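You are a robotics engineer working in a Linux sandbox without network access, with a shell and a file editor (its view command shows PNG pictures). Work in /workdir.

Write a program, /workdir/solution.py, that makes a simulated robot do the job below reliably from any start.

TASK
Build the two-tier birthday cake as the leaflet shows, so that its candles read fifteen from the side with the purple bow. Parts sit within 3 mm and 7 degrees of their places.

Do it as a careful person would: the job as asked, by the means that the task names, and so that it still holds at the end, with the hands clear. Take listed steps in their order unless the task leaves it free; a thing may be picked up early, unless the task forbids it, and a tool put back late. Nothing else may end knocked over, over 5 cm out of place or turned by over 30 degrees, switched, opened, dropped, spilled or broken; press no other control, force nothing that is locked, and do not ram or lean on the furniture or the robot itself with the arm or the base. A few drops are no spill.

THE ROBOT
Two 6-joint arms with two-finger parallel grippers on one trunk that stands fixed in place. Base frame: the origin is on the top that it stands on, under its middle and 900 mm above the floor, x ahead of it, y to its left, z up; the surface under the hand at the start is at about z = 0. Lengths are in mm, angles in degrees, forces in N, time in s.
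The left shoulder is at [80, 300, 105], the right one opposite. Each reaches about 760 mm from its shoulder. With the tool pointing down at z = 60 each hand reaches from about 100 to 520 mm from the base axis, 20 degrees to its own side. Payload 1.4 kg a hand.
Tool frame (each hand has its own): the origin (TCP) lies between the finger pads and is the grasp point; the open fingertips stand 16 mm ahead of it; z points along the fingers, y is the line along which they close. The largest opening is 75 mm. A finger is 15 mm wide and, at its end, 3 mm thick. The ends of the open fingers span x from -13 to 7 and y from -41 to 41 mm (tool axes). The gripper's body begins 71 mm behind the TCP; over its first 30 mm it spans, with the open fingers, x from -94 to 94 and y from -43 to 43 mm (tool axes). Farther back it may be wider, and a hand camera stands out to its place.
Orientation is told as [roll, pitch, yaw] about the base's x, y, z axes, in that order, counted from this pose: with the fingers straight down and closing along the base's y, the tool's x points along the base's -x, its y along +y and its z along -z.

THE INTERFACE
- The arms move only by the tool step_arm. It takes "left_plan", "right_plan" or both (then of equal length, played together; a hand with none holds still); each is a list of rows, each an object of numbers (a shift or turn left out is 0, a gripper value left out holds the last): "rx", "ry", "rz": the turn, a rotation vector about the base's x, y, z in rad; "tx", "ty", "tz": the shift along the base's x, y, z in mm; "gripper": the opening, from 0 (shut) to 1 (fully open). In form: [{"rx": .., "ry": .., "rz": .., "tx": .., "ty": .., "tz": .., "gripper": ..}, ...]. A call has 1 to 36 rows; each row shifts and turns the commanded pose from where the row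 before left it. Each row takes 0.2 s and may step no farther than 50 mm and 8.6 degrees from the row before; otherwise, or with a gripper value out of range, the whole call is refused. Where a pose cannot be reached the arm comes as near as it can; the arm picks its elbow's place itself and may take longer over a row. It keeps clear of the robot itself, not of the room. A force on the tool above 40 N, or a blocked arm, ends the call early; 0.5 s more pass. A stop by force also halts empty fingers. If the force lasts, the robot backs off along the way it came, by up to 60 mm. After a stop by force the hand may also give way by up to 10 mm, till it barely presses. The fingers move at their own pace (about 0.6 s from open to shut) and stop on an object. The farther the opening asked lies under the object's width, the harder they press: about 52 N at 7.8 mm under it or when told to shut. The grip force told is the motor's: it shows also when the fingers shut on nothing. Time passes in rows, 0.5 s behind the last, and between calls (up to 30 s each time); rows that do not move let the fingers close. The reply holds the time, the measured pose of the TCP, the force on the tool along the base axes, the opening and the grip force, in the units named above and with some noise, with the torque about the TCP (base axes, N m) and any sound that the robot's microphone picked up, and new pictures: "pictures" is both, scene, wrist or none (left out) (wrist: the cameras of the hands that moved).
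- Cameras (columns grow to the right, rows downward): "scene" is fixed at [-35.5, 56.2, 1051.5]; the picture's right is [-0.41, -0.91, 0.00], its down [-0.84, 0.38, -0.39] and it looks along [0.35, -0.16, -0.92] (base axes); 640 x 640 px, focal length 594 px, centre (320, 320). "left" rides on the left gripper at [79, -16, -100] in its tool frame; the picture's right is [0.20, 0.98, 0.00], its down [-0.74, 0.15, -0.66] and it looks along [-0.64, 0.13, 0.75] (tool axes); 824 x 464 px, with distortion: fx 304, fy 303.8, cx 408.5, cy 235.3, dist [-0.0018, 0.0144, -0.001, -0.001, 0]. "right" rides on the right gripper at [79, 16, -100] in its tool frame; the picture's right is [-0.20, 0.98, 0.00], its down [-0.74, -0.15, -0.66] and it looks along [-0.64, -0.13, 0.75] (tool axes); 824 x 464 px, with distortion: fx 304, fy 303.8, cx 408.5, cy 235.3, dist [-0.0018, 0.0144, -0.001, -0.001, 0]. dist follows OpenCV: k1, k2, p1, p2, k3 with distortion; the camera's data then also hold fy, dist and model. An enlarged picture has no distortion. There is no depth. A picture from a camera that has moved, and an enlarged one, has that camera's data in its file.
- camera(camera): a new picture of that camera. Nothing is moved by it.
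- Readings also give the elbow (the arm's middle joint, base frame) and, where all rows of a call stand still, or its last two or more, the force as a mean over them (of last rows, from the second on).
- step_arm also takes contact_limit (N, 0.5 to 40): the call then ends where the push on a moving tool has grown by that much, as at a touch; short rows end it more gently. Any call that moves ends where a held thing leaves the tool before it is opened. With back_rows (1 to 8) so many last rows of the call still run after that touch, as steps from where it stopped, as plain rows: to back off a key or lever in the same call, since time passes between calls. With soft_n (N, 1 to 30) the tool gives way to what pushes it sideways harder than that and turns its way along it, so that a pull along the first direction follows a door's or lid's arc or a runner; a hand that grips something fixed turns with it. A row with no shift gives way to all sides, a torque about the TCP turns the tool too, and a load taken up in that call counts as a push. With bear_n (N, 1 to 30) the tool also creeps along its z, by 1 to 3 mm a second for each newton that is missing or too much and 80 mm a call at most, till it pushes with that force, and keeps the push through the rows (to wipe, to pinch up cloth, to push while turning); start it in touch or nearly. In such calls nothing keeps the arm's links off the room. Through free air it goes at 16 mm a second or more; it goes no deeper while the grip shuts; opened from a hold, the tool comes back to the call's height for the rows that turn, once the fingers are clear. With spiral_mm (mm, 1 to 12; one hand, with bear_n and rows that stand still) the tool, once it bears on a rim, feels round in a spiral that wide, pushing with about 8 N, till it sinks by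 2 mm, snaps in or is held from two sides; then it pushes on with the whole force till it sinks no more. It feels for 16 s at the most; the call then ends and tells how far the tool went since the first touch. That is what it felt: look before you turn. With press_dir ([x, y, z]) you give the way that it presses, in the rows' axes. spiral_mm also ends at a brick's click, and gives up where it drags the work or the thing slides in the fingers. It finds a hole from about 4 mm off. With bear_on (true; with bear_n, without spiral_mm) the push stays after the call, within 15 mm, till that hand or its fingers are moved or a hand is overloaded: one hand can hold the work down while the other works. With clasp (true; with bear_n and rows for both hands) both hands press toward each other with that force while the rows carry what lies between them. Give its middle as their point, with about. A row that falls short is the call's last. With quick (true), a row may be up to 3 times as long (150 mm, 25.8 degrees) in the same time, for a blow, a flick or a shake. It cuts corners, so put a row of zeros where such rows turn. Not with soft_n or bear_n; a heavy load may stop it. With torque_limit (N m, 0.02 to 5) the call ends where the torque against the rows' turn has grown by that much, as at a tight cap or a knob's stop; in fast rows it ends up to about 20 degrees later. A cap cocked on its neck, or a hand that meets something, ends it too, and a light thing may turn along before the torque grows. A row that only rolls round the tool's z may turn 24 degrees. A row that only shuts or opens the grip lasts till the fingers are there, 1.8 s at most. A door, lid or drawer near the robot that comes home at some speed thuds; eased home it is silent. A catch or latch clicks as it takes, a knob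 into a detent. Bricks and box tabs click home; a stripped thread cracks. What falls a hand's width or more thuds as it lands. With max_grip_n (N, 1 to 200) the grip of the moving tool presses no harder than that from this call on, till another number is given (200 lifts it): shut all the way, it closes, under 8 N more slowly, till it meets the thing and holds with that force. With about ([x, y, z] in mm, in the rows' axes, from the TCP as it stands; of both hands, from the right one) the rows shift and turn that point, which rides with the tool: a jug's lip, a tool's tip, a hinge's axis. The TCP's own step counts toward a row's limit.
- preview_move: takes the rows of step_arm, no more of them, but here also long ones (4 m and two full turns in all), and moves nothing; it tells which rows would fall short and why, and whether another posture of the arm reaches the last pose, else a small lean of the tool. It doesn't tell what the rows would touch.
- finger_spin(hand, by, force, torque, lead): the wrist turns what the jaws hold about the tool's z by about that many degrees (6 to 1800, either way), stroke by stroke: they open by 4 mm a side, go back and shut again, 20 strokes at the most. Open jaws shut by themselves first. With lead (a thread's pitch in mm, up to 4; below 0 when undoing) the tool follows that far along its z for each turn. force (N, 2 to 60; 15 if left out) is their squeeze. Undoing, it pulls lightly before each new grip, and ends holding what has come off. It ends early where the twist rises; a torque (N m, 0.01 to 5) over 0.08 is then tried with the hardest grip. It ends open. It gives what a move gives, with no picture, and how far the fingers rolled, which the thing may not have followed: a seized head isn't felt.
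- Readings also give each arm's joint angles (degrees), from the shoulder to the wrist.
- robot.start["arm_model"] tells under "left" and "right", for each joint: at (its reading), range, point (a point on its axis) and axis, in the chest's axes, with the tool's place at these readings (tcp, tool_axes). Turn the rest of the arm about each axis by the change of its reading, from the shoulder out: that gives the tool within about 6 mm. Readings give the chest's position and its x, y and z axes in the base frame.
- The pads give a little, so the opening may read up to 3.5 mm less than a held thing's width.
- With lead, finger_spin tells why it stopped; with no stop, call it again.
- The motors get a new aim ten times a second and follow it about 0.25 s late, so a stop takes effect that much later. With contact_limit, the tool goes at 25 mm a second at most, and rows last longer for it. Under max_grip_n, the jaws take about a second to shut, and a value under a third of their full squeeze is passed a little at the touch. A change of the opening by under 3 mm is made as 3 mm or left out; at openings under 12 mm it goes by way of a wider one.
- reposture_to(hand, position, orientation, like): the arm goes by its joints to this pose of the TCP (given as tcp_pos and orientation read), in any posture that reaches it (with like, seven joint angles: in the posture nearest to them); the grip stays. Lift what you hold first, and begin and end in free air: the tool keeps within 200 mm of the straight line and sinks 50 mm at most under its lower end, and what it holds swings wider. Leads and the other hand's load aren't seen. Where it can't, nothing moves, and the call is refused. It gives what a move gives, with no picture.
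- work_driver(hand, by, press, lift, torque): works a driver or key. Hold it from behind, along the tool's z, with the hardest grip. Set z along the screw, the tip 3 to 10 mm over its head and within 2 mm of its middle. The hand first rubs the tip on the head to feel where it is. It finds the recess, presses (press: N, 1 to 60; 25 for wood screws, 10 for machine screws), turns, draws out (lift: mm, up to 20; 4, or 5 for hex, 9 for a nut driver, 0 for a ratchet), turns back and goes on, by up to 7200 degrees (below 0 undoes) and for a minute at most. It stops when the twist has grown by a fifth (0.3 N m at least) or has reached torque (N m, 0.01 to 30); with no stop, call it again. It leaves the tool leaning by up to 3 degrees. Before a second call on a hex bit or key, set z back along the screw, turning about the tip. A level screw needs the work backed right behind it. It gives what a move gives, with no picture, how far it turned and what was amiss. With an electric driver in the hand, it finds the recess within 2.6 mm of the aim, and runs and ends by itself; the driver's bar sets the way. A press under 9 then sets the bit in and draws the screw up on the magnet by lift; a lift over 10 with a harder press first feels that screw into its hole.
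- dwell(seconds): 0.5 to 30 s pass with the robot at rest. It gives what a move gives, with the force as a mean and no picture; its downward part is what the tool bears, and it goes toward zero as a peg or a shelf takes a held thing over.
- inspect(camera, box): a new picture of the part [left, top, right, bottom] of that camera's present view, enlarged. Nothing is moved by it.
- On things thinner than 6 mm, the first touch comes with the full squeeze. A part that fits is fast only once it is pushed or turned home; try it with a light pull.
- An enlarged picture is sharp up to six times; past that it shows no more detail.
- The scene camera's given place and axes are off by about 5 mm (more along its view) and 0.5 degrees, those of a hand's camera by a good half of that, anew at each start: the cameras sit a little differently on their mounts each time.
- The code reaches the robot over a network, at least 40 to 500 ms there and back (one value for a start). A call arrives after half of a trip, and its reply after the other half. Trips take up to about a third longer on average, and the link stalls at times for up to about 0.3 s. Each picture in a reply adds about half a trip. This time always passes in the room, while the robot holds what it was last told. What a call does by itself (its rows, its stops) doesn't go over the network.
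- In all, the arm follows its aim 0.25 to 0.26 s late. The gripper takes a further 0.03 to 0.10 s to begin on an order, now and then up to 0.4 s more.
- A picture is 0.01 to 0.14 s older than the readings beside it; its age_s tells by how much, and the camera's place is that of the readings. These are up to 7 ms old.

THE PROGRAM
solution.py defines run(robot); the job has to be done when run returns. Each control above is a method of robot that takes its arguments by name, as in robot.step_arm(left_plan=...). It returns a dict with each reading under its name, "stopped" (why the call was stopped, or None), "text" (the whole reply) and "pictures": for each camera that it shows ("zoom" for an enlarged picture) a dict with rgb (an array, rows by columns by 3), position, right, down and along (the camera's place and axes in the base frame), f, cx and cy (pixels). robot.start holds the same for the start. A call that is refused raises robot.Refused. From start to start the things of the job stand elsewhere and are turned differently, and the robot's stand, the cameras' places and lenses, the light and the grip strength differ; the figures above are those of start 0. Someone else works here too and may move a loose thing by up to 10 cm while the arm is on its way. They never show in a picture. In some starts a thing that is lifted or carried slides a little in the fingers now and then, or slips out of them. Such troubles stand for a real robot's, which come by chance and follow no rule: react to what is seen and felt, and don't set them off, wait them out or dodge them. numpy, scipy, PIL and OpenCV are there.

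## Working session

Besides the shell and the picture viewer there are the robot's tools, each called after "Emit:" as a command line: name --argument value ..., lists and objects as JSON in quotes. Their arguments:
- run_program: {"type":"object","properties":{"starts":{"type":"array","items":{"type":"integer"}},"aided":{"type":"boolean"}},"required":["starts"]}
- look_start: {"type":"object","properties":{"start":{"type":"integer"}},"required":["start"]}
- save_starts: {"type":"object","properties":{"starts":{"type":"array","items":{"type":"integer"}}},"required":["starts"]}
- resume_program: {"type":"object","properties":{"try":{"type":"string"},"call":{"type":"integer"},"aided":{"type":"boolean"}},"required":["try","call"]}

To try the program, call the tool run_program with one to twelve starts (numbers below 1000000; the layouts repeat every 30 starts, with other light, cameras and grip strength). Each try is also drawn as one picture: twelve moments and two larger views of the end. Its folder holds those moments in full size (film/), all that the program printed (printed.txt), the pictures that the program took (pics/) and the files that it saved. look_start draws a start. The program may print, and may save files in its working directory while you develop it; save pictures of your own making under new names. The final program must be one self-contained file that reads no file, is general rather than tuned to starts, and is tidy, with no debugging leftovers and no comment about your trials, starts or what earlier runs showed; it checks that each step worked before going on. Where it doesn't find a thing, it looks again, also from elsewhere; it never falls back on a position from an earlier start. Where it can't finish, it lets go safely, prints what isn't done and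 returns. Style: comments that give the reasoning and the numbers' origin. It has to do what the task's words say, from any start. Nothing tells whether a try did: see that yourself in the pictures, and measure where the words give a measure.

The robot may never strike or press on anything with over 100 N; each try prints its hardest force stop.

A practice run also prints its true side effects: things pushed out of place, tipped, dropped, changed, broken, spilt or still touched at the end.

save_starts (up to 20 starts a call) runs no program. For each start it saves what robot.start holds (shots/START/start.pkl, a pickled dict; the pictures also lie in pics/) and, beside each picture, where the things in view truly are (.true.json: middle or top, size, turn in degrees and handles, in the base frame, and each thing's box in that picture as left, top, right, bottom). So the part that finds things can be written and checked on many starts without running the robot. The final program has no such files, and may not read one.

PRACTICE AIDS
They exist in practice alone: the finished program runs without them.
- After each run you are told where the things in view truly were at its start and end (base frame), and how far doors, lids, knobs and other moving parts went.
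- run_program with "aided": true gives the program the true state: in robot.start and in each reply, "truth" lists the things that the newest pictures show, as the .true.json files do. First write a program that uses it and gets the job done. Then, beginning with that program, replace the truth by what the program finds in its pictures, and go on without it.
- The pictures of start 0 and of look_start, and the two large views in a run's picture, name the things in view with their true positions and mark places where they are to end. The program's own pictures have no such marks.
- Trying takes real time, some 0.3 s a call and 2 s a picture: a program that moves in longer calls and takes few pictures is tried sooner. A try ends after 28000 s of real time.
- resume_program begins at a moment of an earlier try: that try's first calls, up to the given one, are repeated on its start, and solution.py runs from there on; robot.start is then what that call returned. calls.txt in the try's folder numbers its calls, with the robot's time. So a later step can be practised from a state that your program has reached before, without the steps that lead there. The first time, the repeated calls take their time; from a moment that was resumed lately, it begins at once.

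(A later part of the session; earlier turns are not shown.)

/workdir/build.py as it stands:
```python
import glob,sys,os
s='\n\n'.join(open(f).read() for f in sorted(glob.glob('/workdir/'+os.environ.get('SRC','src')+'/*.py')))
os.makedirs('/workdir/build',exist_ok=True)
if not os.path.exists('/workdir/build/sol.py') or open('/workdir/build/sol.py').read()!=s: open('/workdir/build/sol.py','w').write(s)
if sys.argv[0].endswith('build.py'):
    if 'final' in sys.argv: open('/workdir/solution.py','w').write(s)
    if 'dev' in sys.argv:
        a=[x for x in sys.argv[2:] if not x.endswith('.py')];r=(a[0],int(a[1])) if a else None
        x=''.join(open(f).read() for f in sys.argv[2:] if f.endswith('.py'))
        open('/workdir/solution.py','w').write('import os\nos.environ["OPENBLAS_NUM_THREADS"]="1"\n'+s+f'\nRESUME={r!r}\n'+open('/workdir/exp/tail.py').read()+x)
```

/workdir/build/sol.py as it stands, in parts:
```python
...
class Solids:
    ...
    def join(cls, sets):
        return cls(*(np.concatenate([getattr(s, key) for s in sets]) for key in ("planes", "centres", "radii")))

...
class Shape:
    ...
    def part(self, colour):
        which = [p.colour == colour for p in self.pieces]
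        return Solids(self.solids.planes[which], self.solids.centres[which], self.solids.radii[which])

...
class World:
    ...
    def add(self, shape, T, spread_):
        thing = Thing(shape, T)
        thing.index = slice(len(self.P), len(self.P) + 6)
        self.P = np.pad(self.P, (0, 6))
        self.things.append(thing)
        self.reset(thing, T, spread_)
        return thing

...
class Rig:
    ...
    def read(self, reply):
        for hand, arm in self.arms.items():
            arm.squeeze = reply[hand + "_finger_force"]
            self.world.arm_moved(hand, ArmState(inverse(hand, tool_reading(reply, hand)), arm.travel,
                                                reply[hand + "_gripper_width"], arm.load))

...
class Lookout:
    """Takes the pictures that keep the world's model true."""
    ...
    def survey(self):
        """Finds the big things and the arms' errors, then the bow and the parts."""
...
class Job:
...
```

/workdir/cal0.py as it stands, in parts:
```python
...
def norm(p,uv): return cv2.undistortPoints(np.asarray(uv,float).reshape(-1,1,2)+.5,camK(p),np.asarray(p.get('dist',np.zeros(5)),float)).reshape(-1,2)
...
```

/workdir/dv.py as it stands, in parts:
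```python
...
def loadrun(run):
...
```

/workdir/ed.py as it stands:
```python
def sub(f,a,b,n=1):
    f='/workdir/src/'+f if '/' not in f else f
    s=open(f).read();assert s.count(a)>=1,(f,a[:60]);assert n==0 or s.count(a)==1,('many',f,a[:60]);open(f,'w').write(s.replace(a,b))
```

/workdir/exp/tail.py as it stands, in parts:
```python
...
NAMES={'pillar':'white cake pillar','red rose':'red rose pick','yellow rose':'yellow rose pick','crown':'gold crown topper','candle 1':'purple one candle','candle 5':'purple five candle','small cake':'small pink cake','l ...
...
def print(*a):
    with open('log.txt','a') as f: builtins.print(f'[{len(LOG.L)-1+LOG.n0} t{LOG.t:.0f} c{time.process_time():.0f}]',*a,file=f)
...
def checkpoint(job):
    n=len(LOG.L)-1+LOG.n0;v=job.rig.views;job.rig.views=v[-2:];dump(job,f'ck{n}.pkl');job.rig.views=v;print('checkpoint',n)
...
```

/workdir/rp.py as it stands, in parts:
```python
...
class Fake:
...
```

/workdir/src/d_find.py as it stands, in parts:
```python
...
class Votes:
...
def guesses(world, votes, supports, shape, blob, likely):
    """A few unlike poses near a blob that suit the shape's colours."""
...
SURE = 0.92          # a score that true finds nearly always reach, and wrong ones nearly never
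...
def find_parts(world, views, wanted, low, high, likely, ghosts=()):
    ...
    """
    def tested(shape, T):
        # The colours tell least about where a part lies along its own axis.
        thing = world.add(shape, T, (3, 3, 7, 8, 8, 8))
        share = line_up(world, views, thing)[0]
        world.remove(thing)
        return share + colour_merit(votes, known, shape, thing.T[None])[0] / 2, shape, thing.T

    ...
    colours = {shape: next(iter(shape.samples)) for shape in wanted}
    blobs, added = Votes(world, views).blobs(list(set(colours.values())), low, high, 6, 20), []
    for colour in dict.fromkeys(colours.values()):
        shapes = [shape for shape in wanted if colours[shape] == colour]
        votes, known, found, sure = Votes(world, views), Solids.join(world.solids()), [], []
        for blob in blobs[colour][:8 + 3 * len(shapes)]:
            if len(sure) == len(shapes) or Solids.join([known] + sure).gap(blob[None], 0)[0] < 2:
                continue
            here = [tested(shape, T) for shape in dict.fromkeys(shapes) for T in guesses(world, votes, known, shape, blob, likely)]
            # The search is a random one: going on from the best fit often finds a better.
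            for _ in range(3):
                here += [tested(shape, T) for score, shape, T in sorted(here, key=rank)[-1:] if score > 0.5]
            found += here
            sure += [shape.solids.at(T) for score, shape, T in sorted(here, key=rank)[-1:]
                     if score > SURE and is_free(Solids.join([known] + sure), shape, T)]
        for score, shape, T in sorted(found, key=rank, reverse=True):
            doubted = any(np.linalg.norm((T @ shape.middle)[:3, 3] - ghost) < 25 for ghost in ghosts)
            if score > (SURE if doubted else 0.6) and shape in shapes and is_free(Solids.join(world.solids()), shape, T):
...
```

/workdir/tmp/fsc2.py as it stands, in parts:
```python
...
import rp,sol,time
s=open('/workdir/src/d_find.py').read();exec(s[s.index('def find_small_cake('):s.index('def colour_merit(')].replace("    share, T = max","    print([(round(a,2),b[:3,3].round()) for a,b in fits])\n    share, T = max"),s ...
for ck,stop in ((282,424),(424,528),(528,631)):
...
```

```bash
cd /workdir; python3 - <<'E'
from ed import sub
sub('d_find.py','''    def tested(shape, T):
        # The colours tell least about where a part lies along its own axis.
        thing = world.add(shape, T, (3, 3, 7, 8, 8, 8))
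''','''    def tested(shape, T, doubt=(3, 3, 7, 8, 8, 8)):
        # The colours tell least about where a part lies along its own axis.
        thing = world.add(shape, T, doubt)
''')
sub('d_find.py','''            here = [tested(shape, T) for shape in dict.fromkeys(shapes) for T in guesses(world, votes, known, shape, blob, likely)]
''','''            starts = [(shape, T) for shape in dict.fromkeys(shapes) for T in guesses(world, votes, known, shape, blob, likely)]
            here = [tested(*start) for start in starts]
            if 0.5 < max((score for score, _, _ in here), default=0) < SURE:
                # Beside something of like colour a blob lies to one side of its part.
                here += [tested(*start, (7, 12)) for start in starts]
''')
E
rm -rf src_t; cp -r src_bak_054 src_t; cp src/d_find.py src_t/; diff src/d_find.py src_bak_054/d_find.py | wc -l
cat > tmp/sv2.py <<'E'
import sys;sys.path.insert(0,'/workdir')
from rp import *
import rp,time
for run in sys.argv[1:]:
    L=loadrun(run);F=Fake(L,0);rp.LOG=F
    job=sol.Job(F);t0=time.process_time()
    try: job.eyes.survey()
    except End as e: print(run,'end',e);continue
    tr={}
    for _,k,r in L[:F.n+1]:
        for t in r.get('truth',[]): tr[(t['name'],tuple(np.round(np.array(t['centre'])/8)))]=t
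    out=[]
    for t in job.world.things:
        if t.shape.name in NAMES and 'cake' not in t.shape.name:
            c=(t.T@t.shape.middle)[:3,3];tt=[x for x in tr.values() if x['name']==NAMES[t.shape.name]]
            e=min([np.linalg.norm(c-x['centre']) for x in tt],default=999)
            out.append(f"{t.shape.name[:3]}:{t.score:.2f}"+(f"!{e:.0f}" if e>6 else ''))
    print(run,len(out),' '.join(out),'cpu %.0f'%(time.process_time()-t0),flush=True)
E
ls -d runs/054* | xargs -n1 basename | tr '\n' ' '
R=($(ls -d runs/054_start* | xargs -n1 basename)); export SRC=src_t OPENBLAS_NUM_THREADS=1; python3 build.py
(python3 tmp/sv2.py ${R[@]:0:6} > tmp/o1.txt 2>&1 &  python3 tmp/sv2.py ${R[@]:6:6} > tmp/o2.txt 2>&1; wait); cat tmp/o1.txt tmp/o2.txt; for r in ${R[@]}; do grep -m1 find_missing runs/$r/log.txt | python3 -c "
import sys,re
l=sys.stdin.read();print('$r',re.findall(r\"\('(\w{3})[^']*', ([\d.]+)\",l).__len__(),' '.join(a+':'+b for a,b in re.findall(r\"\('(\w{3})[^']*', ([\d.]+)\",l)),l[-7:].strip())"; done
```

```text
16
054_start270 054_start273 054_start275 054_start276 054_start277 054_start283 054_start285 054_start287 054_start290 054_start292 054_start297 054_start299 054_start270 11 can:1.20 can:1.14 yel:1.04 yel:0.70!11 red:1.16 red:1.14 pil:1.13 pil:1.11 pil:1.17 pil:1.02 cro:0.97 cpu 42
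054_start273 11 can:1.17 can:1.17 yel:1.14 yel:1.05 red:1.18 red:1.11 pil:1.07 pil:1.07 pil:1.05 pil:1.05 cro:0.94 cpu 38
054_start275 11 can:1.16 can:1.14 yel:1.21 yel:1.12 red:1.24 red:1.11 pil:1.16 pil:1.04 pil:1.01 pil:1.09 cro:0.74 cpu 37
054_start276 11 can:1.22 can:1.15 yel:1.12 yel:1.10 red:1.22 red:1.08 pil:1.09 pil:1.07 pil:1.05 pil:1.05 cro:1.02 cpu 36
054_start277 11 can:1.15 can:1.12 yel:1.23 yel:1.14 red:1.07 red:0.93 pil:1.14 pil:1.12 pil:1.06 pil:1.04 cro:0.94 cpu 40
054_start283 11 can:1.18 can:1.13 yel:1.13 yel:0.66!16 red:1.11 red:1.11 pil:1.11 pil:1.08 pil:1.04 pil:0.99 cro:0.91 cpu 51
054_start285 11 can:1.20 can:1.14 yel:1.15 yel:1.02 red:1.11 red:1.09 pil:1.09 pil:1.05 pil:1.02 pil:1.00 cro:0.95 cpu 36
054_start287 11 can:1.21 can:1.14 yel:1.22 yel:1.12 red:1.21 red:0.72!10 pil:1.13 pil:1.09 pil:1.08 pil:1.07 cro:1.01 cpu 35
054_start290 11 can:1.17 can:1.11 yel:1.19 yel:1.18 red:1.19 red:1.10 pil:1.09 pil:1.07 pil:1.04 pil:1.10 cro:1.00 cpu 38
054_start292 11 can:1.16 can:1.14 yel:1.15 yel:1.14 red:1.18 red:0.98 pil:1.07 pil:1.15 pil:1.04 pil:1.02 cro:1.01 cpu 36
054_start297 11 can:1.14 can:1.12 yel:1.19 yel:1.14 red:1.12 red:1.09 pil:1.09 pil:1.06 pil:1.05 pil:1.03 cro:1.01 cpu 47
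054_start299 11 can:1.18 can:1.13 yel:1.13 yel:0.63!11 red:1.05 red:1.02 pil:1.11 pil:1.09 pil:1.05 pil:0.95 cro:1.03 cpu 44
054_start270 11 can:1.19 can:1.14 yel:1.04 yel:0.74 red:1.16 red:1.15 pil:1.13 pil:1.11 pil:1.14 pil:1.02 cro:0.96 (66s)
054_start273 11 can:1.18 can:1.17 yel:1.14 yel:1.05 red:1.18 red:1.11 pil:1.07 pil:1.07 pil:1.05 pil:1.06 cro:0.97 (57s)
054_start275 11 can:1.15 can:1.15 yel:1.21 yel:1.12 red:1.24 red:1.11 pil:1.16 pil:1.04 pil:1.01 pil:1.09 cro:0.74 (57s)
054_start276 11 can:1.21 can:1.15 yel:1.12 yel:1.1 red:1.22 red:1.08 pil:1.09 pil:1.07 pil:1.05 pil:1.05 cro:1.02 (55s)
054_start277 11 can:1.14 can:1.12 yel:1.23 yel:1.14 red:1.07 red:0.94 pil:1.14 pil:1.11 pil:1.06 pil:1.02 cro:0.91 (63s)
054_start283 10 can:1.18 can:1.13 yel:0.87 yel:0.64 red:1.14 red:1.11 pil:1.11 pil:1.08 pil:1.04 pil:1.0 (66s)
054_start285 11 can:1.2 can:1.15 yel:1.15 yel:1.02 red:1.11 red:1.09 pil:1.09 pil:1.05 pil:1.02 pil:1.0 cro:0.95 (55s)
054_start287 11 can:1.21 can:1.14 yel:1.22 yel:1.12 red:1.22 red:0.72 pil:1.12 pil:1.09 pil:1.08 pil:1.07 cro:0.99 (53s)
054_start290 11 can:1.18 can:1.11 yel:1.19 yel:1.18 red:1.19 red:1.1 pil:1.09 pil:1.07 pil:1.04 pil:1.1 cro:1.0 (60s)
054_start292 11 can:1.16 can:1.14 yel:1.16 yel:1.14 red:1.17 red:0.98 pil:1.15 pil:1.05 pil:1.05 pil:1.02 cro:0.98 (56s)
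054_start297 11 can:1.15 can:1.12 yel:1.19 yel:1.14 red:1.12 red:1.1 pil:1.08 pil:1.06 pil:1.05 pil:1.03 cro:1.03 (58s)
054_start299 11 can:1.18 can:1.13 yel:1.13 yel:0.63 red:1.06 red:1.02 pil:1.11 pil:1.09 pil:1.05 pil:0.95 cro:1.03 (64s)
```

```bash
cd /workdir; ls -d runs/*_start2 runs/*_start32 runs/*_start62 runs/*_start92 runs/*_start122 runs/*_start152 runs/*_start182 runs/*_start212 runs/*_start242 runs/*_start272 shots/2 shots/32 2>/dev/null; cat > exp/cap.py <<'E'
T_CAP=4000;WALL=time.time()+88*60
_se=Lookout.seek_everywhere;NSE=[0]
def se(self):
    NSE[0]+=1
    if NSE[0]>4: raise TimeoutError('too many searches')
    print('seek everywhere');return _se(self)
Lookout.seek_everywhere=se
_fill2=Job.fill
def fill2(self,*a):
    if time.time()>WALL: checkpoint(self);raise TimeoutError('wall cap')
    return _fill2(self,*a)
Job.fill=fill2
E
unset SRC; python3 build.py dev exp/cap.py; python3 tmp/names.py build/sol.py; rm -rf src_bak_058; cp -r src src_bak_058; df -h /workdir | tail -1; cat src/g_put.py; grep -n "def shut_gently" -A42 src/f_move.py
```

```text
runs/007_start32
runs/011_start32
runs/012_start32
runs/013_start32
runs/017_start92
runs/018_start32
shots/32
unused local key in genexpr
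unused local key in genexpr
unused local colour in part
unused local M in squeezed
unused local colour in lathe
unused local x in lathe
unused local y in lathe
unused local rough in lathe
unused local step in border
unused local width in gripper_solids
unused local k in genexpr
unused local shapes in named
unused local without in solids
unused local arms in solids
unused local plank in find_landmarks
unused local votes in colour_merit
unused local turns in tries_with
unused local tested in find_parts
unused local tree in grow
unused local width in present
unused local spins in present
unused local other in crowding
unused local width in crowding
unused local world in ways_on
unused local seat in ways_on
unused local light in plan_pick
unused local turned in plan_pick
unused local then in plan_pick
unused local at in path_along
unused local known in find_missing
unused local step in open_places
unused globals ['FINGER', 'RAIL_HOLES', '_', 'run', 'thick', 'x', 'y']
unknown attrs ['Refused', 'equations', 'preview_move', 'reposture_to', 'start', 'step_arm', 'vertices']
unused methods []
unused attrs ['edges', 'surprise']
/dev/vda        252G   17G   65G  21% /
# ---------------------------------------------------------------- fitting a part into its seat

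# How far a part's tip may miss and still be led in: the hole's half width less the tip's.
CATCH = {PILLAR: 4.5, SMALL_CAKE: 2.2, CROWN: 2.2, **dict.fromkeys(ROSES.values(), 3), **dict.fromkeys(CANDLES.values(), 2)}


class Fitting:
    """The way of a held part into its seat, watched by both cameras."""

    def __init__(self, eyes, plan, base, local):
        """The seat is the pose `local` on the thing `base`."""
        self.eyes, self.world, self.base, self.local = eyes, eyes.world, base, local
        self.thing, self.hand, self.arm = plan.thing, plan.hand, eyes.rig.arms[plan.hand]
        self.low, self.depth, self.hover = HEIGHTS[plan.thing.shape]
        self.catch, self.name = CATCH[plan.thing.shape], plan.thing.shape.name
        self.planned, self.turn = plan.thing.T, plan.grip @ plan.thing.T     # the turn it goes in with
        self.sides = []          # the places from which the other camera has looked
        # The small cake hides most of the large one, so the pillars serve as landmarks too.
        self.marks = [base] + self.world.named(PILLAR) * (plan.thing.shape is SMALL_CAKE)

    @property
    def seat(self):
        return self.base.T @ self.local

    def tool(self, height, aside=(0, 0)):
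        """The tool's pose with the part so far above its seat."""
        return shifted(self.seat, (*aside, height)) @ self.turn @ inv(self.thing.T)

    def height(self):
        return self.world.where(self.thing)[2, 3] - self.seat[2, 3]

    def way(self):
        """Readings and openings on the way down, and on the way out without the part."""
        tools = [self.tool(self.hover), self.tool(self.depth / 2), self.tool(self.low), self.tool(self.low) @ pose((0, 0, -BACK))]
        return (self.world.readings_for(self.hand, np.array(tools), self.arm.load),
                self.arm.state.width + LET_GO * np.array([0, 0, 1, 1]))

    def rise_to(self, height):
        self.arm.slide(shifted(self.arm.tool, (height - self.height()) * UP), anyhow=True)

    def change_side(self):
        """Takes the other camera to a new side of the seat, out of this arm's way; tells whether it got there."""
        sweep = [self.world.arm_solids(self.hand, ArmState(q, 0, width)) for q, width in zip(*self.way())]
        points = np.vstack([self.thing.shape.skin, np.outer(np.linspace(-4, self.depth / 2, 20), UP)])
        before = self.sides + [apply(self.tool(0), CAMERA[self.hand][None, :3, 3])[0]]
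        moved = self.eyes.view_from(OTHER[self.hand], apply(shifted(self.seat, (self.depth + 6) * UP), points),
                                    before, sweep, [self.thing], rise=(10, 42))
        self.sides.append((self.world.tool(OTHER[self.hand]) @ CAMERA[OTHER[self.hand]])[:3, 3])
        return moved

    def gauge(self, spread_, wide=True):
        return self.eyes.gauge(self.thing, [OTHER[self.hand], self.hand], spread_, *self.marks, wide=wide)

    def sight(self, spread_, sides):
        """Measures the part, from so many more sides if need be, till its tip is known to a quarter of the catch."""
        seen = self.gauge(spread_)
        for _ in range(sides):
            if seen and self.world.tip_doubt(self.thing, self.base) < self.catch / 4 or not self.change_side():
                break
            seen = self.gauge((0.1, 0.2))
        if not seen:
            raise Setback(f"the {self.name} cannot be made out above its place")
        space = Space(self.world, self.hand, [self.thing], [])
        if (np.linalg.norm(to_twist(inv(self.planned) @ self.thing.T)[3:]) > 12 * DEG
                or space.gap(*self.way()).min() < GRAZE - 2):
            raise Setback(f"the {self.name} sits otherwise in the fingers than was planned for")

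    def run(self):
        """Ends with the part ready to be let go; after a setback it is held well above its seat."""
        self.eyes.rig.go(self.hand, self.way()[0][0])
        self.change_side()
        self.sight((2.5, 5), 2)
        try:
            self.perch() if self.thing.shape is SMALL_CAKE else self.plug()
        except Setback:
            self.rise_to(max(self.hover, self.height()))
            raise

    def plug(self):
        """Pokes the part into its hole. If the measured spot is missed twice, spots round it are tried."""
        spread_ = (0.3, 0.6)
        for aside in np.vstack([np.zeros((2, 2)), circle(0.8 * self.catch, 0, n=5)[[0, 2, 4, 1, 3], :2]]):
            self.arm.slide(self.tool(self.depth + 6, aside))
            self.sight(spread_, 2 * (len(self.sides) < 5))
            self.arm.poke(self.tool(self.depth, aside), self.thing.T[:3, 3], 20, self.catch / 3, 6)
            if self.sink():
                return
            self.rise_to(self.depth + 5)
            self.world.loosen(self.base, (0.7, 0.7, 0.1, 0.1, 0.1, 0.3))
            spread_ = (1, 2.5)
        self.world.shunned[self.hand].append(self.arm.state.q)
        raise Setback(f"the {self.name} does not find its way in")

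    def sink(self):
        """Lowers the part as far as it goes; tells whether that is far enough for it to drop home."""
        enough = max(self.depth - 12, self.low + 3.5)
        stalled = False
        # Short steps keep the push under 7 N, should the part stand on the hole's rim. The joints'
        # friction may swallow such a step, but not a dip.
        while (before := self.height()) > self.low + 1:
            dipped = stalled or before > self.depth - 5
            self.arm.dip(self.thing.T[:3, 3], 5) if dipped else self.arm.slide(self.tool(max(before - 10, self.low - 3)), step=4)
            stalled = self.height() > before - 1.5
            if stalled and dipped:
                break
        # The hand also sinks when the part slides between the fingers, or down beside its seat.
        if (self.height() > enough or not self.gauge((2, 3), wide=False) or self.height() > enough
                or np.linalg.norm((self.world.where(self.thing) - self.seat)[:2, 3]) > self.catch + 4):
            return False
        if self.height() > self.low + 1.5:
            self.rise_to(max(self.height() - 10, self.low - 4))
        return True

    def perch(self):
        """Brings the small cake true above the pillars, and then just down to their heads.

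        Squeezed, its pegs stand up to 8 mm inside their holes along the fingers' line, and spring into
        them when it is let go. That evens out 1 mm along this line, but nothing across it.
        """
        pegs, aside = np.array([(x, y, 0) for x, y in PILLAR_HOLES]), np.zeros(2)
        # What is good enough grows with each try, from half of the catch to all of it.
        for within in np.linspace(0.5, 1, 8) * self.catch:
            self.arm.slide(self.tool(self.depth + 7, aside))
            self.sight((0.5, 1), 2 * (len(self.sides) < 4))
            self.arm.poke(self.tool(self.depth + 1, aside), self.thing.T[:3, 3], 45, self.catch / 3, 0)
            self.touch_down()
            seen = self.gauge((0.5, 0.7), wide=False)
            misses = (apply(self.world.where(self.thing), pegs) - apply(self.seat, pegs)) * (1, 1, 0)
            aside = np.clip(aside - 0.3 * misses.mean(0)[:2], -3, 3)
            line = unit(self.arm.tool[:3, 1] * (1, 1, 0))
            misses -= line * np.clip(misses.mean(0) @ line, -1, 1)
            if seen and np.linalg.norm(misses, axis=1).max() < within and self.height() < self.depth + 3:
                return self.touch_down()
            self.rise_to(self.depth + 6)
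        raise Setback(f"the {self.name} cannot be stood true on the pillars")

    def touch_down(self):
        """For each mm that the eased arm has yet to sink, its soft wrist would swing the cake 1.5 mm aside."""
        if self.height() > self.depth + 0.9:
            self.arm.dip(self.thing.T[:3, 3], self.height() - self.depth)
222:    def shut_gently(self):
223-        """Grips the small cake's 12 mm dowel. That takes 4.5 N, at which it is 10 mm thick; from 7 N on it is dented.
224-
225-        The limit on the force is passed at the touch, so the fingers start from right beside the dowel.
226-        They make a step of 3 mm whenever the force is some 5 N off its limit, and a second step would
227-        crush the cake. So the limit follows the force down as the cake yields. A grip that has come out
228-        too weak is not put right but begun anew, once the cake has rested, and with less asked of it.
229-        """
230-        self.open_to(19)
231-        for enough in (9.4, 9.5, 9.6, np.inf):
232-            self.send(np.zeros((3, 6)), 12.15, max_grip_n=200)
233-            self.send(np.zeros((1, 6)), 0, max_grip_n=10)
234-            aims = []
235-            for _ in range(2):
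236-                self.send(np.zeros((1, 6)), max_grip_n=float(np.clip(self.squeeze - 2.5, 3.5, 7)))
237-                # What lasts is the fingers' aim, which lies 7.8 mm under the width at 52 N.
238-                aims.append(self.state.width - self.squeeze * 7.8 / 52)
239-            if np.mean(aims) < enough:
240-                return
241-            self.send(np.zeros((20, 6)), 19, max_grip_n=200)
242-
243-    def holds(self):
244-        return self.state.width > 0.8 and self.squeeze > 1.5
245-
246-
247-class Rig:
248-    """Both arms with their cameras, and the filter that they feed."""
249-
250-    def __init__(self, robot):
251-        self.robot, self.arms = robot, {}
252-        self.world = World({hand: ArmState(inverse(hand, tool_reading(robot.start, hand)), np.zeros(6),
253-                                           robot.start[hand + "_gripper_width"]) for hand in HANDS})
254-        self.arms = {hand: Arm(self, hand) for hand in HANDS}
255-        self.views = [View(hand, robot.start["pictures"][hand], self.world.arms) for hand in HANDS]
256-
257-    def read(self, reply):
258-        for hand, arm in self.arms.items():
259-            arm.squeeze = reply[hand + "_finger_force"]
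260-            self.world.arm_moved(hand, ArmState(inverse(hand, tool_reading(reply, hand)), arm.travel,
261-                                                reply[hand + "_gripper_width"], arm.load))
262-
263-    def picture(self, hand):
264-        # A row that stands still lets the arm come to rest, and gives readings along with the picture.
```

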